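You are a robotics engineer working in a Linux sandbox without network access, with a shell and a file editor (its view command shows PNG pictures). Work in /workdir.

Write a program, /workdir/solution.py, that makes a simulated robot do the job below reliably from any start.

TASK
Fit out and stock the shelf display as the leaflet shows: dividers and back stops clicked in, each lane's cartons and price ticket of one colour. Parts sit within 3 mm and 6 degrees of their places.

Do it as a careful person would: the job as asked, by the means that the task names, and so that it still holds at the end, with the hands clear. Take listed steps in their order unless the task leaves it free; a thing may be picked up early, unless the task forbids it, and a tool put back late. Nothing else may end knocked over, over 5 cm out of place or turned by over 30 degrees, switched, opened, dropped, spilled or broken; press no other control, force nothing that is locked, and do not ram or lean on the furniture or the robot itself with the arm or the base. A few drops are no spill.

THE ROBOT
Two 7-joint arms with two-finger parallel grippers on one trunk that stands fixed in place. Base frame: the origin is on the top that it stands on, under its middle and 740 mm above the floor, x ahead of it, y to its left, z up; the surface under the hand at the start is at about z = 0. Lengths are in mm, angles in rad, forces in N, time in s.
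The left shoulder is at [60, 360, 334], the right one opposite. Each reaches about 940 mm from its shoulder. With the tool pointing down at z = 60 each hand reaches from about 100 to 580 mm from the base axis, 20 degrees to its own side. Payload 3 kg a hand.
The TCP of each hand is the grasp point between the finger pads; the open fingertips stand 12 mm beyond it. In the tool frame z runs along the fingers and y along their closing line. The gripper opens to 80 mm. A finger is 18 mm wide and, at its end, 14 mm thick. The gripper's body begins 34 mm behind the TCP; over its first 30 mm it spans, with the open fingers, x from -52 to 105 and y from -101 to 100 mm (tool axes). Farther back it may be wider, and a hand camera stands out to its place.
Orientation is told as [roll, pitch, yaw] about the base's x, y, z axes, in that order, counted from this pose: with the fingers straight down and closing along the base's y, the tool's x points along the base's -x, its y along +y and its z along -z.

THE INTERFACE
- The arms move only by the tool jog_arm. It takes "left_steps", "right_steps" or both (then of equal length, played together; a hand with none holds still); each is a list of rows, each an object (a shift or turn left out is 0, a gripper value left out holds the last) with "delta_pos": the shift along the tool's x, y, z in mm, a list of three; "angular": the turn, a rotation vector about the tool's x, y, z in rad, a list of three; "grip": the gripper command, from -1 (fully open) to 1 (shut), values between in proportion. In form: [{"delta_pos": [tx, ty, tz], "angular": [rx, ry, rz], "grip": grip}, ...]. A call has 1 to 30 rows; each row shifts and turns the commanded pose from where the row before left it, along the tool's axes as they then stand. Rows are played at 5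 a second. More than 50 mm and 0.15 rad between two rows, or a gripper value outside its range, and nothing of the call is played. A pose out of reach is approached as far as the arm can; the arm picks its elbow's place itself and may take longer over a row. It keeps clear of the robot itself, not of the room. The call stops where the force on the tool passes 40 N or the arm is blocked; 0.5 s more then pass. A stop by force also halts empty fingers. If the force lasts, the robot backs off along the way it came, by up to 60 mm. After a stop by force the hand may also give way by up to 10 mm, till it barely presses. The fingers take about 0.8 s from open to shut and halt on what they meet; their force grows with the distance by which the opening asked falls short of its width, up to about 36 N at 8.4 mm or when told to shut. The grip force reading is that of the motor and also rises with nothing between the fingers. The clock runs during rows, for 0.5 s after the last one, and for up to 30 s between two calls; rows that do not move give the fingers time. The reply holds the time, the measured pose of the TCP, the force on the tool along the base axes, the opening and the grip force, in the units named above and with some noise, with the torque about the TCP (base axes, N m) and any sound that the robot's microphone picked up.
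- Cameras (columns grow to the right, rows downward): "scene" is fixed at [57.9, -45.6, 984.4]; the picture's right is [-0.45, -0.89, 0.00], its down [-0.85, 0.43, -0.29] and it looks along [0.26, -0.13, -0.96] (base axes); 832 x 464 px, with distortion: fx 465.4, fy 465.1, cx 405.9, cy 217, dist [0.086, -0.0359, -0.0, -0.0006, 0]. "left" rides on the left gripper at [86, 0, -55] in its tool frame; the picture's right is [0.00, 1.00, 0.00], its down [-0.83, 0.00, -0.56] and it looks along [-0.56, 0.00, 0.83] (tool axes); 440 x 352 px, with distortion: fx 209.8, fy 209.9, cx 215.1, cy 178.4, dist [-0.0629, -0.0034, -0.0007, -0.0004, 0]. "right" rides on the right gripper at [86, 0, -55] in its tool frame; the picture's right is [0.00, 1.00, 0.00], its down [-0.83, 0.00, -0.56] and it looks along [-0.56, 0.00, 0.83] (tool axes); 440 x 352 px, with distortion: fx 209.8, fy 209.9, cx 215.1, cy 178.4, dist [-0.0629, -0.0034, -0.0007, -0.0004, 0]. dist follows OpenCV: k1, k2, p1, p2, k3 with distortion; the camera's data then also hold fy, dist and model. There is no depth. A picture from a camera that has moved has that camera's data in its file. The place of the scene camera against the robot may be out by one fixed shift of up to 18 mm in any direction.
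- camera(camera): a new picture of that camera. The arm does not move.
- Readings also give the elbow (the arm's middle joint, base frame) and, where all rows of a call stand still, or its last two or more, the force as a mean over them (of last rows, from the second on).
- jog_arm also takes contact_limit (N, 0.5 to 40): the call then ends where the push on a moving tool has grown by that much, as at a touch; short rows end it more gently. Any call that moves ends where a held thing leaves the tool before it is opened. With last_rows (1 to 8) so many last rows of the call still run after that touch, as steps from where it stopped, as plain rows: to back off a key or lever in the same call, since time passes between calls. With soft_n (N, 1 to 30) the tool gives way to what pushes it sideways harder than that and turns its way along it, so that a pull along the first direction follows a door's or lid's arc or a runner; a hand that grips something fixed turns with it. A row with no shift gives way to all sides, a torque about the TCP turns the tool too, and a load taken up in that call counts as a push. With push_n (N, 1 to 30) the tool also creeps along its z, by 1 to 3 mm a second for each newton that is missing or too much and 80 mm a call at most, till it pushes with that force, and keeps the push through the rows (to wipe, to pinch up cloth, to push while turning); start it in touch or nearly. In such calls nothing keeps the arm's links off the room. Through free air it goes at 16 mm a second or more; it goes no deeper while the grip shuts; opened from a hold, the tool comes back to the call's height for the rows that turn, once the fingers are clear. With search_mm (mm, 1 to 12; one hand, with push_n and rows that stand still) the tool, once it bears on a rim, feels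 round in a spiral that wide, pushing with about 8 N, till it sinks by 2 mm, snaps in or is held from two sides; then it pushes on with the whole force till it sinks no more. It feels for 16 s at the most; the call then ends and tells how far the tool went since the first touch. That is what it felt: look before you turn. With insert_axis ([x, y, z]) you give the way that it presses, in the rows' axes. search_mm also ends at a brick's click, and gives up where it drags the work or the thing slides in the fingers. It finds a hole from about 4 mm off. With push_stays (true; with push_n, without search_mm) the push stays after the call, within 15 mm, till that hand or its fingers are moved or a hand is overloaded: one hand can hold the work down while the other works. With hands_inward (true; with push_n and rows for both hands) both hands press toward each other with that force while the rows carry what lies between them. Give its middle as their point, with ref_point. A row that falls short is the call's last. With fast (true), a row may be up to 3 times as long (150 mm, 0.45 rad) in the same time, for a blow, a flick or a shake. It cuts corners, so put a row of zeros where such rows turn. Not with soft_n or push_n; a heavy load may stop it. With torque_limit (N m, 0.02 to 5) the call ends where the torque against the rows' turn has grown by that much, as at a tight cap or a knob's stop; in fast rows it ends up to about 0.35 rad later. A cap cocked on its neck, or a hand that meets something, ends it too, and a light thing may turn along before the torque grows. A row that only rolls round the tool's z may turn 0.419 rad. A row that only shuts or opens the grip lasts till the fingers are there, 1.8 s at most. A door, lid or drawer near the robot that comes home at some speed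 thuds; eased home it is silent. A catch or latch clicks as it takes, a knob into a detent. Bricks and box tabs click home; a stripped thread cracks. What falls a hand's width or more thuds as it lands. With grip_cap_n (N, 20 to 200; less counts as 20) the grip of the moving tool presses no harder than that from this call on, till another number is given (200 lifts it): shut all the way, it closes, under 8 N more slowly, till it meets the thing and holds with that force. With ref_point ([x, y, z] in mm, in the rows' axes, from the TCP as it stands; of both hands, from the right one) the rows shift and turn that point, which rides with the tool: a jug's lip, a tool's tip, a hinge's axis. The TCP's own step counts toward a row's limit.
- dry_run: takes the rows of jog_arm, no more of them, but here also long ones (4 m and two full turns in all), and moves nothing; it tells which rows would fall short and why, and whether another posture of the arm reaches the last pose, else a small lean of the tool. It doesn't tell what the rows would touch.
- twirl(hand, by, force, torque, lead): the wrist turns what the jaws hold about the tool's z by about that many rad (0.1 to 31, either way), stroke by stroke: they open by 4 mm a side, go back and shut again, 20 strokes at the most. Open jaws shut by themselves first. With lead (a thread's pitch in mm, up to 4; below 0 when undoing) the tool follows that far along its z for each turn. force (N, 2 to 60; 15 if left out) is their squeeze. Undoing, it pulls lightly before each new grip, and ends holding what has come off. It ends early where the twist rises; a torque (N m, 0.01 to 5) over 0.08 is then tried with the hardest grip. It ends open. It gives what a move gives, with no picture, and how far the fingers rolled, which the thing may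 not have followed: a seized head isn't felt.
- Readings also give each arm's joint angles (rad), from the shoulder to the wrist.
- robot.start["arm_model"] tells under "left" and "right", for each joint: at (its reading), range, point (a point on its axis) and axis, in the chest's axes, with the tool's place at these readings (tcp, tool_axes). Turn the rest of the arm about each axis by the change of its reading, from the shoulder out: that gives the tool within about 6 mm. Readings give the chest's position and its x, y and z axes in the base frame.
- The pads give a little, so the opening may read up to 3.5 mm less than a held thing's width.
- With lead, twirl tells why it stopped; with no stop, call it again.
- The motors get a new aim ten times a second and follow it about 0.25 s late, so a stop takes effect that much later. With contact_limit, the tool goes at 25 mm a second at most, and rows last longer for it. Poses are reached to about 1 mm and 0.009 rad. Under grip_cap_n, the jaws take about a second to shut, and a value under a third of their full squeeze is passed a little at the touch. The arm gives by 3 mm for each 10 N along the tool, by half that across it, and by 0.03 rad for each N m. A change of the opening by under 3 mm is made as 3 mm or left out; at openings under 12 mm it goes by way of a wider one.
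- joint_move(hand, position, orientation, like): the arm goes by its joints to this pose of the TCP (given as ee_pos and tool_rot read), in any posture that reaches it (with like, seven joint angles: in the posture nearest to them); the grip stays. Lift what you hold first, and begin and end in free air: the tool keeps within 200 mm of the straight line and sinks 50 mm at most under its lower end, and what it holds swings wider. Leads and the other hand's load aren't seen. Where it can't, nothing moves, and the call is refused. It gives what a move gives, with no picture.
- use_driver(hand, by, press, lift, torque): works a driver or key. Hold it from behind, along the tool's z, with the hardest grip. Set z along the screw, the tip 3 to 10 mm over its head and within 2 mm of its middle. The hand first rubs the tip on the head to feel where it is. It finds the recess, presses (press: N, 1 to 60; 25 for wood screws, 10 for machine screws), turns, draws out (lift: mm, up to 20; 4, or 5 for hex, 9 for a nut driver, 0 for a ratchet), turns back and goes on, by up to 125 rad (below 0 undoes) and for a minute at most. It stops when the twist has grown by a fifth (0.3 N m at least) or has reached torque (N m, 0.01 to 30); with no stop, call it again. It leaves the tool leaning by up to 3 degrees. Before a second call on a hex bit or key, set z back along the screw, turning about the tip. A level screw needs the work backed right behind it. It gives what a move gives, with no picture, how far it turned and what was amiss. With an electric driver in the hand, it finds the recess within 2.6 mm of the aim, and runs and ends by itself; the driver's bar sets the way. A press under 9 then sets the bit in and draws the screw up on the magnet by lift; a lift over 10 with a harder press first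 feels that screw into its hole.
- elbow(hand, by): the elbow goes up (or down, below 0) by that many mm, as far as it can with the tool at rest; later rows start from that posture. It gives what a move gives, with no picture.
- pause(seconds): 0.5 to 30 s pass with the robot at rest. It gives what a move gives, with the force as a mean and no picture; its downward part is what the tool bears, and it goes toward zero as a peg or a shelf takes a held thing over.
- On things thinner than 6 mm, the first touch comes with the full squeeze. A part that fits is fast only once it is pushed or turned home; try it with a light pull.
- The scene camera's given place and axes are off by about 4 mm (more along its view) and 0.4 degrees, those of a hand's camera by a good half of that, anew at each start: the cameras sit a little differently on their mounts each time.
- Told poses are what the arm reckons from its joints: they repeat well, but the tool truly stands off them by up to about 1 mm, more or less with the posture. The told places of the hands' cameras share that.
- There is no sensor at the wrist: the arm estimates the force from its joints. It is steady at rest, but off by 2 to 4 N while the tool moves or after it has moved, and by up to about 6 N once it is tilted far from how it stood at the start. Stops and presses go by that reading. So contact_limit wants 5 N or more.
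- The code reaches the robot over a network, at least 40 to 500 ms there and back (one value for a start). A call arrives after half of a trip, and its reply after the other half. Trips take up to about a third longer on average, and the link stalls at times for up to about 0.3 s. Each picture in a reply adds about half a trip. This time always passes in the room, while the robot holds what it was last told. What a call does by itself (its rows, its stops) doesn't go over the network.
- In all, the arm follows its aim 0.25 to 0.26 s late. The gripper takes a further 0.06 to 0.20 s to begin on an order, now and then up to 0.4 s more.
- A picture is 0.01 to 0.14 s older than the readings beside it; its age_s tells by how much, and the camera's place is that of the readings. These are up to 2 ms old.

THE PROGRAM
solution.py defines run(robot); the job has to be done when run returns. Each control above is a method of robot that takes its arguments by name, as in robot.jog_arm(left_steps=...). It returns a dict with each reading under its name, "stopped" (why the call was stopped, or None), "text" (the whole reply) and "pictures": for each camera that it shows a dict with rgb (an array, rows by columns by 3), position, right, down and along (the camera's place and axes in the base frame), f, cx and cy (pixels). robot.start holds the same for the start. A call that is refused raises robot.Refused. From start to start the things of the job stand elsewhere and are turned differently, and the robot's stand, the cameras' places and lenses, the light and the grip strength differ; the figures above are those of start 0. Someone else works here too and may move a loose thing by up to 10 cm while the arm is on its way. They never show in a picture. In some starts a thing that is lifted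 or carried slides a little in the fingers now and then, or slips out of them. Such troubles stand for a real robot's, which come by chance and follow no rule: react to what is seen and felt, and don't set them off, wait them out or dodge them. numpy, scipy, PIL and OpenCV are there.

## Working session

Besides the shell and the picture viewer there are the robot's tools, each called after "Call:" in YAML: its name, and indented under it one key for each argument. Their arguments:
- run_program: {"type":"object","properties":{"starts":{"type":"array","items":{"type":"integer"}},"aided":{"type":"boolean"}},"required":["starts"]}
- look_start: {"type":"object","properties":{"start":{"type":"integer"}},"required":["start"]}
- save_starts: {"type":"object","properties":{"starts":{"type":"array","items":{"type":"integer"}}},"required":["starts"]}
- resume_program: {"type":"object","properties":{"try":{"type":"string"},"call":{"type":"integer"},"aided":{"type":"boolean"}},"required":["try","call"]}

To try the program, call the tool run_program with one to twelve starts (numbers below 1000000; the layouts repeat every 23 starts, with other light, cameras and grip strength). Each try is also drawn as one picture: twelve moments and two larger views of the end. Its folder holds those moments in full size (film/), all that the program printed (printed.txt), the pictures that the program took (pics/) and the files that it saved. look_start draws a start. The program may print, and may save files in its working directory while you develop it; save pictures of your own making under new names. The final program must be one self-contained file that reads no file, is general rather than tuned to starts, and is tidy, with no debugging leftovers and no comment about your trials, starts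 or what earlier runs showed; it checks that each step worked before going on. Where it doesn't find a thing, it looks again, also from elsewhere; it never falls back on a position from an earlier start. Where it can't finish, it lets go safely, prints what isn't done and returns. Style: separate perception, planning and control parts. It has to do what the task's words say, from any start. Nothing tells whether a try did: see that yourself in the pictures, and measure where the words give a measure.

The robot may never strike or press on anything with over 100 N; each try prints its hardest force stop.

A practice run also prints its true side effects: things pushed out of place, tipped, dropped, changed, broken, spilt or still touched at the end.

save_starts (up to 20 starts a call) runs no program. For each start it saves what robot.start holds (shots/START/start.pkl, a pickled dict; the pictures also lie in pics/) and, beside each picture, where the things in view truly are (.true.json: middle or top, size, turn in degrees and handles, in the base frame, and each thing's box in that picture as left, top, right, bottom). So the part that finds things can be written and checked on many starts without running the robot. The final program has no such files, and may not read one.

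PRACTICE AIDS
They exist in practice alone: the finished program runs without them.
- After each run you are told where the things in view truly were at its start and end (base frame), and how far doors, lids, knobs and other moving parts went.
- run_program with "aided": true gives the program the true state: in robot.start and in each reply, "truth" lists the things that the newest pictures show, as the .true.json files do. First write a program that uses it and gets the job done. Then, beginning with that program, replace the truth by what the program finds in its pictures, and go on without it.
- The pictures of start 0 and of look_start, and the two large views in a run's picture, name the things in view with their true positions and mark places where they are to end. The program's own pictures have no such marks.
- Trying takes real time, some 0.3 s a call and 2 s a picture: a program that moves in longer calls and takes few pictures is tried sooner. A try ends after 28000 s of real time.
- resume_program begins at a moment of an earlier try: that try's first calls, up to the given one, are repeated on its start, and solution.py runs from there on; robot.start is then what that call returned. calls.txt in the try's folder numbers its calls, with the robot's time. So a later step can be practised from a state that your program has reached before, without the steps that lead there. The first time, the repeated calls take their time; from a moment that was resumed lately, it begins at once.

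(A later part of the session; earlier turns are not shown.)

View /tmp/v.png

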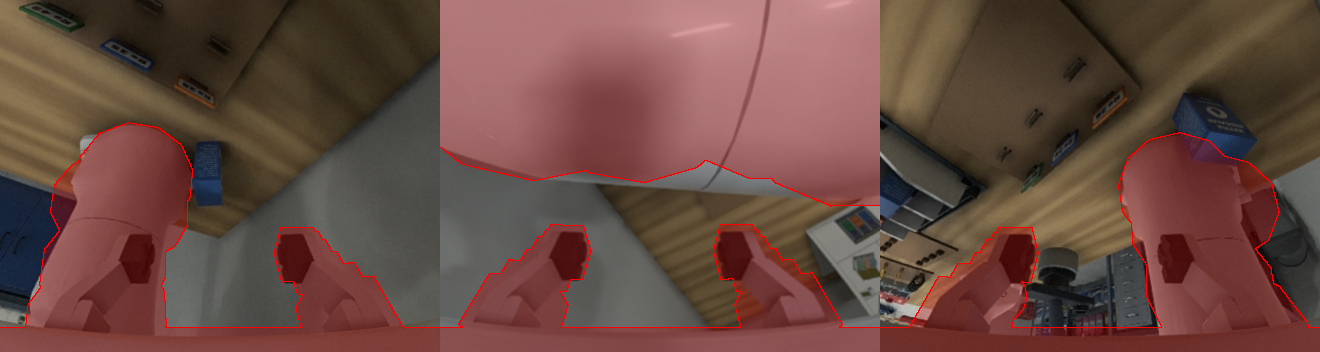

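```bash
cd /workdir; ls -d runs/*_start12* ; for d in runs/*_start12; do echo $d; grep -A12 "CARRY blue carton \[ *1[45][0-9]" $d/trace.txt | grep -E "CARRY|take|shut|SETBACK" | cut -c1-170; done; cat src/g_grasps.py
```

```text
runs/010_start12
runs/011_start12
runs/012_start12
runs/013_start12
runs/015_start12
runs/025_start12
runs/031_start12
runs/032_start12
runs/034_start12
runs/010_start12
runs/011_start12
runs/012_start12
runs/013_start12
runs/015_start12
runs/025_start12
 680 1457.7 CARRY blue carton [ 148.8 -441.4    0.   131.4    0. ] -> [160.  23.   0.  90.   0.] rest  cost 13.3
      take right c1.7 w34 o70.3 tip[-7. -5. 58.] lean60 n2 h140 q[-0.  -0.4 -0.4  2.8 -0.2  1.8  0. ]
 696 1490.1   shut 40.0 18.5 [ 2.8 -0.9 -1.8] 
 699 1498.1 SETBACK the blue carton slipped out of the fingers
runs/031_start12
runs/032_start12
runs/034_start12


# =============================================================================
# PLANNING: grasps, and how a hand gets to a part or to its place
# =============================================================================

HEADROOM = 32.0  # how far a travelling hand or load stays above the parts
TAKING_PLAY, LEAST_PLAY = 2.5, 1.2  # between an open finger and a part: to take it, and at the very least
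OUT_OF_REACH_COST = 20.0
TIP_ROOM = 0.7  # between the fingertips and what a flat part lies on
NUDGE = 1.2  # how far an opening finger may push a part in the next lane
# Ways up from a grasp: the heading from the line away from the shoulder, the length along it, and the tool's outward lean.
SLANTS = [(0, 0, 0), (0, 70, 0), (0, 60, -0.35), (0, 70, 0.35), (0, 100, -0.6), (0, 130, 0.6), (np.pi, 70, 0),
          *[(turn, length, lean) for length, lean in ((70, 0), (70, -0.4), (140, 0)) for turn in (1.3, -1.3)]]


@dataclass(eq=False)
class Grasp:
    """The tool's pose in a part's frame, the part's width there, and its `span` if it stands askew between the pads.

    Only a firm grasp puts a part into its seat."""
    tool: np.ndarray
    width: float
    span: float
    cost: float
    firm: bool


def pinching_tool(tip, closing, along):
    return pose(np.array(tip) - FINGER_REACH * along, np.column_stack([np.cross(closing, along), closing, along]))


def pinches(kind, axis, width, tips, leans, cost=0.0, toward=-Z, skew=0.0, firm=True):
    """Grasps with the fingertips at these points, leaning about their closing line by some degrees from a direction.

    Those that leave the pads too little to hold, or bring the palm against the part, are left out."""
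    found = []
    for tip, lean, closing in itertools.product(tips, np.radians(leans), (axis, -axis)):
        tool = pinching_tool(tip, closing, rot_of(lean * axis) @ toward)
        pads = [apply(tool, PAD_POINTS + side * (width / 2 - 0.5) * Y) for side in (-1, 1)]
        held = min((kind.boxes.distance(pad).min(1) < 0).sum() for pad in pads)
        if held >= 15 and PALM.at(tool).gap(kind.boxes) > 2:
            tool = pose(turn=rot_z(skew)) @ tool
            span = 2 * np.abs(kind.boxes.at(inverse(tool)).corners()[..., 1]).max() if skew else width
            found.append(Grasp(tool, width, span, cost + abs(lean) + 25 / held, firm))
    return found


def both_ways(*values):
    return sorted({side * value for value in values for side in (-1, 1)}, key=abs)


def flat_pinches(kind, axis, width, spot, normal):
    """Grasps of a flat part's edges, for when it lies on either face."""
    depth = kind.size @ normal / 2 - TIP_ROOM
    return [grasp for side in (-1, 1) for grasp in
            pinches(kind, axis, width, [spot - side * depth * normal], [0], toward=-side * normal, firm=False)]


def divider_grasps(kind):
    leans = both_ways(0, 15, 30, 40)
    return (pinches(kind, X, 7, [(0, 9, 31)], leans) + pinches(kind, X, 7, [(0, 28, 33), (0, -14, 27)], leans, 0.6)
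            + pinches(kind, X, 7, [(0, 58, 34), (0, -45, 20)], both_ways(0, 10, 25), 1.0, firm=False)
            + flat_pinches(kind, Z, 50, np.array([0, 55, 25]), X))


def stop_grasps(kind):
    return (pinches(kind, Y, 4, [(0, -15, 42)], both_ways(0, 15, 30, 45))
            + pinches(kind, Y, 4, [(x, -15, 46) for x in (-9, 0, 9)], both_ways(0, 15, 30), 0.8)
            + pinches(kind, X, 36, [(0, y, 50) for y in (-20, -15, -10)], both_ways(0, 20), 1.0, firm=False)
            + pinches(kind, X, 36, [(0, y, 3) for y in (-4, 4, 9)], both_ways(0, 15, 30), toward=-Y, firm=False)
            + pinches(kind, X, 36, [(0, -9.3, 7.7)], [45], 1.0, toward=-Y, firm=False)
            + pinches(kind, X, 36, [(0, -2, 9)], (50, 30, 10, -10, -30), toward=Y, firm=False)
            + pinches(kind, Z, 6, [(x, 5, 3) for x in (-12.5, 12.5)], both_ways(0, 15, 30, 45), 0.8, toward=-Y, firm=False)
            + [grasp for side in (-1, 1) for axis, width, y, z in ((Z, 6, 7, 3), (Y, 4, -15, 48)) for grasp in
               pinches(kind, axis, width, [(6 * side, y, z)], both_ways(0, 15), toward=-side * X, firm=False)])


def fence_grasps(kind):
    leans = both_ways(0, 8, 15, 30, 45)
    return (pinches(kind, Y, 3, [(0, 0, 21), (0, 0, 27)], leans)
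            + pinches(kind, Y, 3, [(x, 0, 25) for x in (-13, 13)], leans, 0.6)
            + pinches(kind, X, 44, [(0, 0, 24)], leans)
            + pinches(kind, X, 44, [(0, y, 30) for y in (-5, 0, 5)], leans, 0.4)
            + flat_pinches(kind, X, 44, np.array([0, 0, 10]), Y))


def carton_grasps(kind):
    leans = both_ways(0, 8, 15, 30, 45, 60)
    return (pinches(kind, X, 50, [(0, 0, 54)], leans) + pinches(kind, X, 50, [(0, 0, 61)], leans, 0.2)
            + pinches(kind, X, 50, [(0, 0, 67)], leans, 0.6) + pinches(kind, X, 50, [(0, 0, 72.7)], leans, 1.0)
            + pinches(kind, X, 50, [(0, y, z) for y, z in ((-8, 68), (8, 68), (-9, 75), (9, 75))], leans, 1.2)
            + pinches(kind, Y, 34, [(0, 0, 62)], leans, 0.2) + pinches(kind, Y, 34, [(0, 0, 69)], leans, 0.8)
            + pinches(kind, Y, 34, [(x, 0, 64) for x in (-15, 15)], leans, 0.7))


def ticket_grasps(kind):
    leans = both_ways(0, 4, 8, 14, 22, 30, 40, 50, 58)
    return (pinches(kind, X, 48, [(0, 0, 16), (0, 0, 22)], leans)
            + pinches(kind, X, 48, [(0, y, z) for y in (-4, 4) for z in (17, 22)], leans, 0.5)
            + pinches(kind, Y, 3, [(0, 0, 16)], both_ways(0, 15, 30))
            + flat_pinches(kind, X, 48, np.array([0, 0, 6]), Y))


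def clip_grasps(kind):
    return pinches(kind, Y, 10, [(0, 0, 1.5)], [0]) + pinches(kind, X, 26, [(0, 0, 1.5)], [0], 0.3)


GRASPS = {DIVIDER: divider_grasps(DIVIDER), STOP: stop_grasps(STOP), FENCE: fence_grasps(FENCE),
          CARTON: carton_grasps(CARTON), TICKET: ticket_grasps(TICKET),
          HEADER: pinches(HEADER, Y, 4, [(0, 0, 106)], both_ways(0, 15, 30)),
          **{kind: pinches(kind, Y, kind.size[1], [(0, 0, max(1.5, kind.size[2] - 14))], [0]) for kind, _ in BASE.handles},
          **{kind: clip_grasps(kind) for kind, _ in TRAY.handles}}


def rough_grasps(kind, where, around, play=TAKING_PLAY):
    """Grasps that go by how a part happens to lie, some as deep as the fingers get; they free it from a tight spot."""
    def deepest(top, lean):
        along, fingers, depth = rot_of(np.radians(lean) * axis) @ toward, finger_boxes(width + 2 * play), 0.0
        for more in 13 / 2 ** np.arange(6):
            tool = pinching_tool(top + (depth + more) * toward + TIP_ROOM * down, axis, along)
            depth += more * (fingers.at(tool).gap(around) > 0)
        return depth

    down, around, found = -where[2, :3], around.at(inverse(where)), []
    around = around[around.distance(kind.middle) < kind.size.max() / 2 + 60]
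    points = np.vstack([kind.skin[0], *kind.boxes.corners()]) - kind.middle
    for axis, width in zip(np.eye(3), kind.size):
        if width < FULL_OPENING - 10 and abs(axis @ down) < 0.85:
            toward = unit(down - (axis @ down) * axis)
            across = np.cross(axis, toward)
            for share, lean in itertools.product(both_ways(0, 0.3, 0.6, 0.9), both_ways(0, 12, 25, 40, 55)):
                aside = share * (points @ across).max()
                level = (points @ toward)[np.abs(points @ across - aside) < 9].min(initial=(points @ toward).max())
                top = kind.middle + level * toward + aside * across
                tips = [top + depth * toward for depth in np.unique(np.minimum((7, 14, 26), deepest(top, lean))) if depth]
                found += pinches(kind, axis, width, tips, [lean], 1 + abs(share), toward, firm=False)
    return found + (skew_grasps(kind) if kind is CARTON and is_upright(where) else [])


@functools.cache
def skew_grasps(kind):
    """Grasps of a standing block that turn it square between the pads, or hold it by two opposite corners."""
    skews = [(X, 50, both_ways(0.17, 0.35)), (Y, 34, both_ways(0.17, 0.35, 0.52, 0.7, np.arctan2(50, 34)))]
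    return [grasp for axis, width, turns in skews for skew in turns for lean in both_ways(15, 30, 45, 60)
            for depth in (0, 8) for grasp in
            pinches(kind, axis, width, [z * Z + depth * np.sign(lean) * np.cross(Z, axis) for z in (50, 58)], [lean],
                    2.5 + abs(skew), skew=skew, firm=False)]


def touches(part):
    """Grasps of no width, in which the shut fingers bear on a part's body: on its middle, or toward one of its ends."""
    body, found = part.boxes(), []
    halves = (body.axes[0] * body.half[0]).T
    top, length = halves[np.abs(body.axes[0][2]).argmax()], halves[body.half[0].argmax()]
    for share, yaw, lean in itertools.product(both_ways(0, 0.7), np.arange(12) * np.pi / 6, both_ways(0, 0.3, 0.6, 0.9)):
        spot = body.middle[0] + np.sign(top[2]) * top + share * length
        tool = pose(spot, rot_z(yaw) @ rot_y(lean) @ TOOL_DOWN) @ pose((9 * np.sign(lean), 0, -FINGER_REACH))
        if hand_boxes(0).at(shifted(tool, 6 * Z)).gap(body) > 0.5:
            found.append(Grasp(inverse(part.pose) @ tool, 0, 0, abs(lean) + 2 * abs(share), False))
    return found


@dataclass
class Access:
    """How a hand gets down to a grasp: tool poses from over the `height` on, and postures for the first of them."""
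    hand: str
    grasp: Grasp
    opening: float
    height: float
    tools: list
    joints: np.ndarray
    costs: np.ndarray

    @property
    def cost(self):
        return self.costs[0]


class Station:
    """A pose at which a part can be taken or left, with what stands round it.

    `rim` is the height of the socket or clip there, and `cost` that of the part's further way."""

    def __init__(self, place, part, where, cost=0.0, seat=None, rim=0.0):
        self.part, self.where, self.cost, self.seat, self.rim = part, where, cost, seat, rim
        self.board = place.board_under(apply(where, part.kind.middle))
        self.on_board = inverse(place.boards[self.board]) @ where if self.board else None
        self.room = place.room()
        self.fine = self.room + place.things([part]) + FOOT_ROOM
        beside = [other for other in place.parts if other.seat and other.kind is part.kind and not part.kind.clicks]
        self.snug = (self.room + place.things([part] + beside) + FOOT_ROOM
                     + Boxes.joined(other.boxes() for other in beside).grown(-NUDGE * X))
        self.coarse = self.room + place.things([part], fine=False)
        self.spaces = {hand: Space(hand, self.coarse, PARKED) for hand in HANDS}
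        self.failures = Counter(hand for hand, spot in place.out_of_reach if np.linalg.norm(spot - where[:3, 3]) < 20)
        self.play = LEAST_PLAY if self.board is BASE and where is part.pose and part in place.parts else TAKING_PLAY
        self.finger_room = functools.cache(self._finger_room)
        self.postures = functools.cache(self._postures)
        self.access = functools.cache(self._access)

    def rough_grasps(self, most=160):
        """A fair choice of the rough grasps for which the hand has room here."""
        found = [grasp for grasp in rough_grasps(self.part.kind, self.where, self.snug, self.play) if self.fits(grasp, True)]
        return [found[k] for k in np.random.default_rng(0).permutation(len(found))[:most]]

    def fits(self, grasp, taking):
        return (grasp.firm or not self.seat) and self.finger_room(grasp)[0] >= grasp.span + 2 * self.play * taking

    def _finger_room(self, grasp):
        """The widest useful opening that fits there, and what the tightness costs."""
        tool = self.where @ grasp.tool
        palm_room = PALM.at(tool).gap(self.fine) if tool[2, 2] < -0.45 else 0
        if palm_room > 2:
            tool = tool if grasp.firm else shifted(tool, Z)
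            for play, room in ((7, 1.5), (5, 1.5), (3.5, 1.5), (TAKING_PLAY, 1), (1.6, 0), (LEAST_PLAY, 0)):
                opening = min(grasp.span + 2 * play, FULL_OPENING)
                nudges = play == LEAST_PLAY
                if finger_boxes(opening).at(tool).gap(self.snug if nudges else self.fine) > room:
                    return opening, 1.0 / play + nudges + 1.5 * np.exp(-palm_room / 4)
        return 0.0, np.inf

    def _postures(self, hand, grasp):
        return self.spaces[hand].rated_postures([self.where @ grasp.tool], near_work=True)

    def least_cost(self, hand, grasp, taking):
        """A cost that the access with this hand and grasp will not fall below."""
        if not self.fits(grasp, taking):
            return np.inf
        tightness = self.finger_room(grasp)[1]
        return tightness + self.postures(hand, grasp)[1].min(initial=np.inf) + OUT_OF_REACH_COST * self.failures[hand]

    def _ways_up(self, hand, grasp, opening):
        """Chains of tool poses: straight up, or else slanting off, as near the arm's own foot or at full stretch."""
        tool = self.where @ grasp.tool
        body = hand_boxes(opening) + self.part.kind.boxes.at(inverse(grasp.tool))
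        outward = unit((tool[:3, 3] - SHOULDER[hand]) * (1, 1, 0))
        for (turn, length, lean), height in itertools.product(SLANTS, (TALLEST_PART, TALLEST_LOOSE)):
            top = moved(tool, np.concatenate([length * rot_z(turn) @ outward, lean * np.cross(Z, outward)]))
            top = shifted(top, (height + HEADROOM - body.at(top).corners()[..., 2].min()) * Z)
            lows = [[shifted(tool, low * Z)] for low in (35, 55, 85) if low < top[2, 3] - tool[2, 3]]
            detour = 0.003 * length + abs(lean) + 0.8 * (height < TALLEST_PART)
            yield height, [[tool, *low, top] for low in (lows if length else [[]])], detour

    def _is_free(self, tools, grasp, opening):
        load = self.part.kind.boxes.at(inverse(grasp.tool))
        for tool in spaced(tools, 15)[1:]:
            aside = np.linalg.norm(tool[:2, 3] - tools[0][:2, 3]) > 1
            if (PALM.at(tool).gap(self.fine) < 2 + 3 * aside
                    or finger_boxes(opening).at(tool).gap(self.snug) < 4 * aside
                    or load.at(tool).gap(self.coarse if aside else self.room) < 1 + 5 * aside):
                return False
        return hand_boxes(opening).at(tools[-1]).gap(self.fine) > 15

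    def _access(self, hand, grasp):
        opening, tightness = self.finger_room(grasp)
        start, least = self.postures(hand, grasp)
        found, extra = [], tightness + OUT_OF_REACH_COST * self.failures[hand]
        for height, chains, detour in self._ways_up(hand, grasp, opening):
            for tools in chains:
                joints, costs = self.spaces[hand].rated_postures(spaced(tools, 50), near_work=True, start=start[:30:2])
                if not len(joints):
                    break
                if self._is_free(tools, grasp, opening):
                    found.append(Access(hand, grasp, opening, height, tools[::-1], joints, costs + extra + detour))
                    break
            if found and (found[-1].cost < least[0] + extra + 1.2 or len(found) > 2):
                break
        return min(found, key=lambda access: access.cost, default=None)grep: runs/010_start12/trace.txt: No such file or directory
grep: runs/011_start12/trace.txt: No such file or directory
grep: runs/012_start12/trace.txt: No such file or directory
grep: runs/013_start12/trace.txt: No such file or directory
grep: runs/015_start12/trace.txt: No such file or directory
```

```bash
cd /workdir; for d in runs/03[124]_start12; do echo $d; grep -E "CARRY blue" $d/trace.txt | cut -c1-150; tail -n1 $d/trace.txt | cut -c1-100; done; ls runs | tr '\n' ' ' | sed 's/_start/_/g' | fold -w 200 | tail -n 6; grep -l "CARRY.*carton.*rest" runs/*/trace.txt | wc -l; grep -h -A1 "CARRY.*carton" runs/*/trace.txt | grep take | awk '{w=substr($4,2); o=substr($5,2); if (o-w>14.5) print}' | cut -c1-100; cat src/g_tasks.py
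```

```text
runs/031_start12
 255  559.3   review back stop* [347.7  26.6] [-0.   0.4  0.   0.   0.  -0.4] m0.61 n110 t0.9 v1 
runs/032_start12
 439 1029.2 SETBACK the divider needs another grasp
runs/034_start12
   5  472.0    jog [362.5  23.2  63.6] [-1.6  6.8 17. ]  ['heard: snap']
002_1 004_0 005_0 006_22 007_20 008_16 009_6 010_0 010_12 010_4 010_7 011_12 012_12 013_1 013_12 013_2 013_4 013_7 013_9 014_2 014_9 015_1 015_10 015_12 015_15 015_17 015_20 015_3 015_5 015_8 016_0 01
7_0 018_0 019_0 020_11 020_13 020_14 020_16 020_18 020_19 020_21 020_22 020_6 021_0 021_1 021_2 021_5 022_0 022_1 022_2 022_3 022_4 022_5 022_6 022_7 022_8 022_9 023_22 023_9 024_22 025_11 025_12 025_
15 025_17 025_18 025_19 025_20 025_22 025_6 025_7 025_8 025_9 026_18 027_18 028_0 028_1 028_10 028_13 028_14 028_16 028_2 028_3 028_4 028_5 029_4 030_4 031_10 031_12 031_14 031_15 031_16 031_19 031_2 
031_20 031_21 031_5 031_7 031_8 032_12 032_14 032_15 032_16 032_19 032_20 032_21 032_5 032_7 032_8 033_19 034_12 035_21 036_7 037_15 038_23 038_24 038_25 038_26 038_29 038_32 038_34 038_36 038_40 038_
45 039_27 039_28 039_30 039_31 039_33 039_35 039_37 039_38 039_39 039_41 41
      take right c1.7 w34 o70.3 tip[-7. -5. 58.] lean60 n2 h140 q[-0.  -0.4 -0.4  2.8 -0.2  1.8  0. 
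      take right c2.7 w34 o70.3 tip[-7. -5. 58.] lean50 n2 h140 q[-1.  -0.6  0.3  2.9 -0.2  1.6 -0.4
      take right c2.7 w34 o74.5 tip[ 0.  0. 56.] lean60 n3 h140 q[-0.5 -0.4 -0.2  2.8 -0.5  1.6  0.1
      take left c2.7 w34 o74.5 tip[-4.  7. 58.] lean15 n3 h140 q[ 1.   1.1  0.6  0.8 -0.4  1.3  0.6]
      take left c0.8 w34 o74.5 tip[ 4.  7. 58.] lean15 n2 h140 q[ 1.   1.   0.4  0.9 -0.6  1.2 -2.3]
      take right c1.6 w34 o68.3 tip[ 0. -0. 58.] lean60 n2 h140 q[-0.8 -0.4  0.   2.9 -0.3  1.7 -0.2
      take right c3.2 w34 o74.5 tip[-4.  7. 50.] lean60 n3 h140 q[-0.8 -0.4  0.1  2.8 -0.4  1.5  0. 
      take right c2.7 w34 o68.3 tip[ 0. -0. 50.] lean60 n3 h140 q[-0.3 -0.3 -0.   2.7  0.   1.7  0. 


# =============================================================================
# PLANNING: what to do next
# =============================================================================

SHORT_DRAG, WIDEST_TURN = 43.0, 0.35  # a board stays well within 5 cm and 30 degrees of how it stood, if it can
WORTH_A_DRAG = 15.0
MOST_MOVES = 8  # of one part, before it is no longer moved just to get it into the open
FRICTION_LEVER = 0.71  # the mean lever of a plate's friction on the bench, as a share of half its diagonal
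# The room that the palm needs round the base and round a ticket, and that which the base's cartons take from it.
ROOM_ROUND_BASE = Boxes.spanning((-202, 202, -25, 45, 84, 150), (-170, 170, -120, 120, 84, 150))
ROOM_ROUND_TICKET = Boxes.spanning((-103, 103, -25, 25, 0, 150))
STOCK = Boxes.spanning((-91, 91, -57, 15, 0, 150))


def next_carry(place, seats):
    """The next carry toward filling the seats: for the first seat that can be served, with the handiest part.

    What has fallen onto the base is taken off it first, even if its neighbours have to come out for that."""
    for part in (part for part in place.riders(BASE) if not is_upright(part.pose)):
        beside = [other for other in place.parts if other.seat and other.kind is part.kind and not part.kind.clicks]
        if carry := carry_away(place, part) or clearing_carry(place, part, [part.middle()], carry_away, beside):
            return carry
    for seat in seats:
        best = None
        for part in place.candidates(seat):
            best = route(place, part, seat, best.cost if best else np.inf) or best
        if best:
            return best
    for seat in seats:
        for part in place.candidates(seat):
            points = [part.middle(), apply(place.base @ seat.pose, part.kind.middle)]
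            if carry := clearing_carry(place, part, points, functools.partial(route, seat=seat)):
                return carry
    return None


def way_to_leave(place, hold):
    """A station and an access for a part as it is now held: its target if possible, else anywhere safe."""
    part, target, grasp = hold.part, hold.target, hold.true_grasp()

    def planned():
        where = place.boards[target.board] @ target.on_board if target.board else target.where
        return [Station(place, part, where @ like, 0.0, target.seat, target.rim) for like in part.kind.likenesses
                if hold.tries < 4 and is_vacant(place, part, where)]

    def laid_down():
        poses = [pose(turn=rot_z(yaw) @ TOOL_DOWN) @ hold.pose for yaw in np.arange(8) * np.pi / 4]
        return [Station(place, part, shifted(where, (*spot, -part.kind.boxes.at(where).corners()[..., 2].min())))
                for spot in bench_spots(place, part, 3) for where in poses]

    def trial(station):
        _, (access,) = yield from accesses(station.cost, [(station, hold.hand, grasp, False)])
        yield station, access

    for stations in (planned, lambda: resting_stations(place, part) if hold.tries < 7 else [], laid_down):
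        found = cheapest(map(trial, stations()), OUT_OF_REACH_COST)
        if found:
            return found
    return None


def carry_away(place, part, points=()):
    """A carry that puts a part down in the open as it is, well away from these points; a thin one goes into a clip."""
    source, clips = Station(place, part, part.pose), clip_stations(place, part) if is_upright(part.pose) else []
    spots = clips + bench_stations(place, part, part.pose, 4, points, UNSTEADY_COST * bool(clips))
    return (best_carry(place, source, spots, 8.0) or best_carry(place, source, spots, more=source.rough_grasps())
            if part.moves < MOST_MOVES else None)


def rescue(place, seats):
    """A carry that gets a needed part out of a spot from which it has no way to its seat."""
    needed = (part for seat in seats for part in place.candidates(seat)
              if any(best_access(end, False) for end in seat_stations(place, part, seat)))
    for part in dict.fromkeys(needed):
        for plan in (functools.partial(carry_away, points=[part.middle()]), raking):
            if carry := plan(place, part) or clearing_carry(place, part, [part.middle()], plan):
                return carry
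    return None


def raking(place, part):
    """A carry that draws a lying part along, with the fingertips on its top, to where it can be gripped."""
    def room_on_the_way(body, end):
        return Boxes.joined(body.at(shifted(where, Z)) for where in spaced([part.pose, end], 10)).gap(around)

    def trial(end, hand, touch):
        yield touch.cost + end.cost + 2 * USUAL_COST
        yield touch.cost + end.cost + USUAL_COST + float(source.least_cost(hand, touch, True))
        if room_on_the_way(hand_boxes(0).at(touch.tool), end.where) > 2.5:
            yield from direct_trial(source, end, hand, touch, False)

    source, around, ends = Station(place, part, part.pose), place.room()[1:] + place.things([part]) + FOOT_ROOM, []
    room = min(room_on_the_way(part.kind.boxes, part.pose), 3.0) - 2.0
    more = rough_grasps(part.kind, part.kind.rest_of(part.pose), place.room()[:1])
    for heading in np.arange(16) * np.pi / 8 if part.moves < MOST_MOVES and not is_upright(part.pose) else ():
        for length in (30, 60, 90, 130):
            end = shifted(part.pose, length * rot_z(heading) @ X)
            if room_on_the_way(part.kind.boxes, end) < room or apply(end, part.kind.middle)[0] < BENCH_FRONT + 70:
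                break
            if access := best_access(Station(place, part, place.settled(part.kind, end)), True, 7.0, more):
                ends.append(Station(place, part, end, float(access.cost) + length / 100))
    return cheapest(itertools.starmap(trial, itertools.product(ends, HANDS, touches(part))))


def clearing_carry(place, part, points, plan, seated=()):
    """A carry that takes a loose part, or one of `seated`, away from these points, so that there is a plan for a part."""
    def distance(other):
        return min(np.linalg.norm(other.middle() - point) for point in points)

    loose = [other for other in place.parts if other is not part and other.is_loose() and distance(other) < 190]
    near = sorted(loose, key=distance) + sorted((other for other in seated if distance(other) < 110), key=distance)
    if near and plan(place.without(near), part):
        culprits = (other for other in near if plan(place.without([other]), part))
        accomplices = (other for other in near if not plan(place.without(set(near) - {other}), part))
        for other in itertools.chain(culprits, accomplices, near[:len(loose)]):
            if carry := carry_away(place, other, points):
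                return carry
    return None


def crampedness(place, board, where):
    """By how many mm the work on a board at this pose would lack room: at an arm's foot, or for the hand's palm."""
    def near_foot(spot, needed):
        return max(needed - min(np.linalg.norm(spot[:2, 3] - SHOULDER[hand][:2]) for hand in HANDS), 0)

    def hemmed_in(room, around):
        return 2 * max(8 - room.gap(around), 0)

    if board is BASE:
        seats = [near_foot(where @ seat.pose, 230 if seat.pose[1, 3] < -30 else 205) for seat in place.open_seats(SEATS)]
        around = LEAFLET_BOXES.at(place.leaflet) + TRUNK
        return np.linalg.norm(seats) + hemmed_in(ROOM_ROUND_BASE.at(where), around)
    spots = [where @ inverse(place.boards[board]) @ part.pose for part in place.fixtures(board) if part.kind is TICKET]
    return np.linalg.norm([near_foot(spot, 180) + hemmed_in(ROOM_ROUND_TICKET.at(spot), STOCK.at(place.base))
                           for spot in spots])


def drawback(place, board, where):
    """What speaks against a pose of a board: lack of room, and how far it is from where it stood."""
    distance, angle = apart(place.homes[board], where)
    if distance > board.leeway or angle > WIDEST_TURN:
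        return np.inf
    return crampedness(place, board, where) + 20 * angle + 0.5 * max(distance - SHORT_DRAG, 0)


def dragged(board, where, point, shift, steps=10):
    """The poses that a board slides through when one of its points is drawn along a straight line."""
    poses, radius = [where], FRICTION_LEVER * np.linalg.norm(board.plate.half[0, :2])
    for _ in range(steps):
        lever = poses[-1][:3, :3] @ (point - board.plate.middle[0]) * (1, 1, 0)
        turn = np.cross(lever, shift / steps) / (radius ** 2 + lever @ lever)
        poses.append(moved(poses[-1], np.concatenate([shift / steps, turn]), apply(poses[-1], point)))
    return poses


def drag_options(place, board, limit):
    """Ways to slide a board that leave it less cramped, the best first: a grip, the poses, and the parts in the way."""
    start, riders = place.boards[board], place.riders(board)
    loose = [part for part in place.parts if not place.board_under(part.middle())]
    around = place.room()[1:] + place.things([board] + riders + loose)
    room = min(board.plate.at(start).gap(around), 6.0) - 0.5
    grips = [Station(place, Part(kind, kind.colours[0], start @ spot), start @ spot) for kind, spot in board.handles]
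    options = []
    for grip in (grip for grip in grips if best_access(grip, True, 7.0)):
        for heading, length in itertools.product(np.arange(24) * np.pi / 12, range(13, int(board.leeway) + 20, 7)):
            poses = dragged(board, start, grip.on_board[:3, 3], length * rot_z(heading) @ X)
            cost = drawback(place, board, poses[-1]) + 0.1 * length
            swept = Boxes.joined(board.plate.at(where) for where in poses[2::2])
            if cost < limit and swept.gap(around) > room:
                blockers = [part for part in loose if swept.gap(part.boxes()) < 8]
                options.append((cost + WORTH_A_DRAG * len(blockers), grip, poses, blockers))
    return [option[1:] for option in sorted(options, key=lambda option: option[0]) if option[0] < limit]


def boxes_in_a_ticket(place, board):
    """Whether a ticket on this board will be hard to take once the cartons stand on the base."""
    later = place.without([part for part in place.parts if part.kind is not TICKET])
    later.parts += [Part(CARTON, seat.colour(place.lanes), place.base @ seat.pose, seat) for seat in SEATS if seat.kind is CARTON]
    return any(part.kind is TICKET and not best_access(Station(later, part, part.pose), True, 5.0)
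               for part in place.fixtures(board))


def drags(place, board, gain):
    """Carries that slide a board so as to gain this much, or that first clear its way, each with its outcome."""
    for grip, poses, blockers in drag_options(place, board, drawback(place, board, place.boards[board]) - gain)[:40]:
        after = place.without(blockers).after_move(board, poses[-1])
        carry = best_carry(place, grip, [Station(after, grip.part, poses[-1] @ grip.on_board)], 12.0)
        if carry and not blockers:
            yield replace(carry, slide=poses), after
        elif carry and (carry := carry_away(place, blockers[0], apply(poses[-1], board.plate.corners()[0]))):
            yield carry, after


def early_drag(place):
    """A carry toward getting a cramped board into the open while it can still be gripped; None if none is called for."""
    cramped = (board for board, where in place.boards.items() if crampedness(place, board, where) > WORTH_A_DRAG
               and (board is BASE or boxes_in_a_ticket(place, board)))
    return next((carry for board in cramped for carry, _ in drags(place, board, WORTH_A_DRAG)), None)


def freeing_drag(place, seats):
    """A carry toward sliding a board to where one of the seats can be served."""
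    cramped = (board for board, where in place.boards.items() if crampedness(place, board, where) > 0)
    return next((carry for board in cramped for carry, after in itertools.islice(drags(place, board, -WORTH_A_DRAG), 5)
                 if any(route(after, part, seat) for seat in seats for part in after.candidates(seat))), None)
```

```bash
cd /workdir; cat > /tmp/a.py <<'E'
exec(open('dev/load.py').read())
R=Run((39,35))
ims=[]
W=R.place(576); p=[q for q in W.parts if q.name=='blue carton' and not q.seat][0]
for c in (580,582):
    v=R.view(c); ims.append(overlay(v,p,p.pose,sc=1.5))
save(ims,2)
E
python3 /tmp/a.py; cat src/f_motion.py
```

```text
# =============================================================================
# PLANNING: postures and ways through free space
# =============================================================================

PARKED = np.array([0.0, -0.9, 0.0, 2.0, 0.0, 1.2, 0.0])
JOINT_SWEEP = np.array([800.0, 800, 550, 600, 280, 280, 130])
WALL_PLAY = np.array([0, 0, 40, 40, 40, 12, 12, 0])  # for each link; the robot may put its elbow elsewhere than asked
SELF_PAIRS = ((0, 5), (0, 6), (0, 7), (1, 5), (1, 6), (1, 7), (2, 5), (2, 6), (2, 7), (3, 7))


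class Space:
    """The room as one arm meets it, with the other arm at rest and, maybe, a load in the hand."""

    def __init__(self, hand, obstacles, other_joints, load=None):
        self.hand, self.load = hand, load
        self.obstacles = obstacles + TRUNK
        self.radius, self.link = SPHERES[:, 3], SPHERE_LINK
        if load is not None:
            self.radius = np.concatenate([self.radius, load[:, 3]])
            self.link = np.concatenate([self.link, [HAND_LINK] * len(load)])
        is_wall = np.append(obstacles.half[:, 2] > TALLEST, np.zeros(len(TRUNK)))
        self.keep_off = (self.radius[:, None] + np.outer(WALL_PLAY[self.link], is_wall)).astype(np.float32)
        self.other = sphere_places(other_hand(hand), other_joints)
        self.pairs = np.nonzero(sum(np.outer(self.link == a, self.link == b) for a, b in SELF_PAIRS))

    def clearance(self, joints, near_work=False):
        """Least distance for each posture. Near the work, the room of the hand itself is judged elsewhere."""
        places = sphere_places(self.hand, np.atleast_2d(joints), self.load)
        spared = (self.link == HAND_LINK) & near_work
        outer = (self.link >= 2) & ~spared
        room = (self.obstacles.distance(places[:, outer]) - self.keep_off[outer]).min((1, 2))
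        i, j = self.pairs
        own = np.linalg.norm(places[:, i] - places[:, j], axis=-1) - self.radius[i] - self.radius[j]
        own[:, (self.link[i] == 0) & spared[j]] = np.inf
        square = (places ** 2).sum(-1)[..., None] - 2 * places @ self.other.T + (self.other ** 2).sum(-1)
        other = np.sqrt(np.maximum(square, 0)) - self.radius[:, None] - SPHERES[:, 3]
        other[:, np.outer(spared, np.isin(SPHERE_LINK, (0, HAND_LINK)))] = np.inf
        return np.minimum(room, np.minimum(own.min(-1), other.min((1, 2)) - 12.0))

    def line_is_free(self, a, b, margins):
        """Whether the straight way between two postures keeps the wanted room; less is asked near its ends."""
        length = np.linalg.norm((b - a) * JOINT_SWEEP)
        share = np.linspace(0, 1, int(length / 22) + 2)
        wanted = np.minimum(margins[1], np.minimum(margins[0] + 0.1 * share * length,
                                                   margins[2] + 0.1 * (1 - share) * length))
        for some in (slice(None, None, 6), slice(None)):
            if (self.clearance(a + share[some, None] * (b - a)) < wanted[some] - 0.5).any():
                return False
        return True

    def way(self, start, goal, rng, margin=25.0):
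        """Postures that lead from start to goal by free straight lines, or None."""
        ends = np.minimum(self.clearance([start, goal]) - 2.0, margin)

        def free(a, b):
            at = [ends[0] if q is start else ends[1] if q is goal else margin for q in (a, b)]
            return self.line_is_free(a, b, (at[0], margin, at[1]))

        if free(start, goal):
            return [goal]
        for rise in (60, 130, 220):
            raised = [follow(self.hand, q, shifted(tool_pose(self.hand, q), rise * Z))[0] for q in (start, goal)]
            chain = [start] + raised + [goal]
            if limit_margin(np.array(raised)).min() > 0.03 and all(map(free, chain, chain[1:])):
                return self._shortened(chain, free)[1:]
        chain = self._grow_trees(start, goal, free, rng)
        return chain and self._shortened(chain, free)[1:]

    @staticmethod
    def _shortened(chain, free):
        short, at = [chain[0]], 0
        while at < len(chain) - 1:
            at = next(k for k in range(len(chain) - 1, at, -1) if k == at + 1 or free(chain[at], chain[k]))
            short.append(chain[at])
        return short

    @staticmethod
    def _grow_trees(start, goal, free, rng):
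        """Grows a random tree from either end till the two meet."""
        trees = [[(start, None)], [(goal, None)]]

        def nearest(tree, q):
            return int(np.argmin([np.linalg.norm((node - q) * JOINT_SWEEP) for node, _ in tree]))

        def trail(tree, k):
            return [] if k is None else trail(tree, tree[k][1]) + [tree[k][0]]

        for turn in range(500):
            mine, theirs = trees[turn % 2], trees[1 - turn % 2]
            aim = start + rng.random() * (goal - start) + rng.normal(size=7) * (0.35 + turn / 400)
            aim = np.clip(aim, JOINT_LOW + 0.08, JOINT_HIGH - 0.08)
            k = nearest(mine, aim)
            step = aim - mine[k][0]
            node = mine[k][0] + step * min(1.0, 450 / np.linalg.norm(step * JOINT_SWEEP))
            if not free(mine[k][0], node):
                continue
            mine.append((node, k))
            k = nearest(theirs, node)
            if free(node, theirs[k][0]):
                chain = trail(mine, len(mine) - 1) + trail(theirs, k)[::-1]
                return chain[::-1] if turn % 2 else chain
        return None

    def rated_postures(self, tools, near_work=False, margin=8.0, start=None):
        """Postures at the last tool pose, and their costs, in which the arm has followed all the poses; best first."""
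        joints = postures(self.hand, tools[0]) if start is None else start
        joints = joints[np.abs(joints[:, 2]) < 1.6]
        cost = np.zeros(len(joints))
        for k, tool in enumerate(tools):
            if k and len(joints):
                joints, reached = follow(self.hand, joints, tool)
                keep = reached & (limit_margin(joints) > 0.04) & (np.abs(joints[:, 2]) < 1.7)
                joints, cost = joints[keep], cost[keep]
            if not len(joints):
                break
            room = self.clearance(joints, near_work)
            cost = np.maximum(cost, posture_cost(self.hand, joints) + 3 * np.exp(-np.maximum(room, 0) / 20))
            joints, cost = joints[room > margin], cost[room > margin]
        order = np.argsort(cost)
        return joints[order], cost[order]


def spheres_round(boxes):
    """Small spheres (x, y, z, radius) spread over the boxes."""
    points = [middle + grid_of(*[np.linspace(-h, h, int(h / 22) + 2) if h > 5 else [0.0] for h in half]) @ axes.T
              for middle, half, axes in zip(boxes.middle, boxes.half, boxes.axes)]
    return np.pad(np.vstack(points), ((0, 0), (0, 1)), constant_values=9.0)


def other_hand(hand):
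    return HANDS[1 - HANDS.index(hand)]


def posture_cost(hand, joints):
    """Low for an upright elbow, far from joint limits and from stretched or singular postures."""
    agility = np.linalg.svd(jacobian(hand, link_frames(hand, joints)), compute_uv=False)[:, -1]
    return (0.25 * joints[:, 2] ** 2 + 0.12 * joints[:, 4] ** 2 + 0.1 * joints[:, 0] ** 2
            + 3 * np.exp(-limit_margin(joints) / 0.12) + 4 * np.exp(-agility / 0.07))


def camera_pose(eye, heading, tilt):
    """A camera that looks down, tilted toward a heading, with the fingers on that side."""
    return pose(eye, rot_z(heading) @ rot_y(-tilt) @ np.array([[0.0, 1, 0], [1, 0, 0], [0, 0, -1]]))


def cameras_round(point, distance, heading):
    """Camera poses that show a point clear of the fingers, those that face it along the heading first."""
    for stretch, swing in ((1, 0), (1.15, 0.8), (1.15, -0.8), (1.45, 0)):
        for turn, tilt in itertools.product((0, 0.35, -0.35, 0.7, -0.7), (0.55, 0.35, 0.8)):
            back = rot_z(heading + turn) @ rot_y(-tilt + 0.1) @ Z
            yield camera_pose(point + stretch * distance * back, heading + turn + swing, tilt)
```

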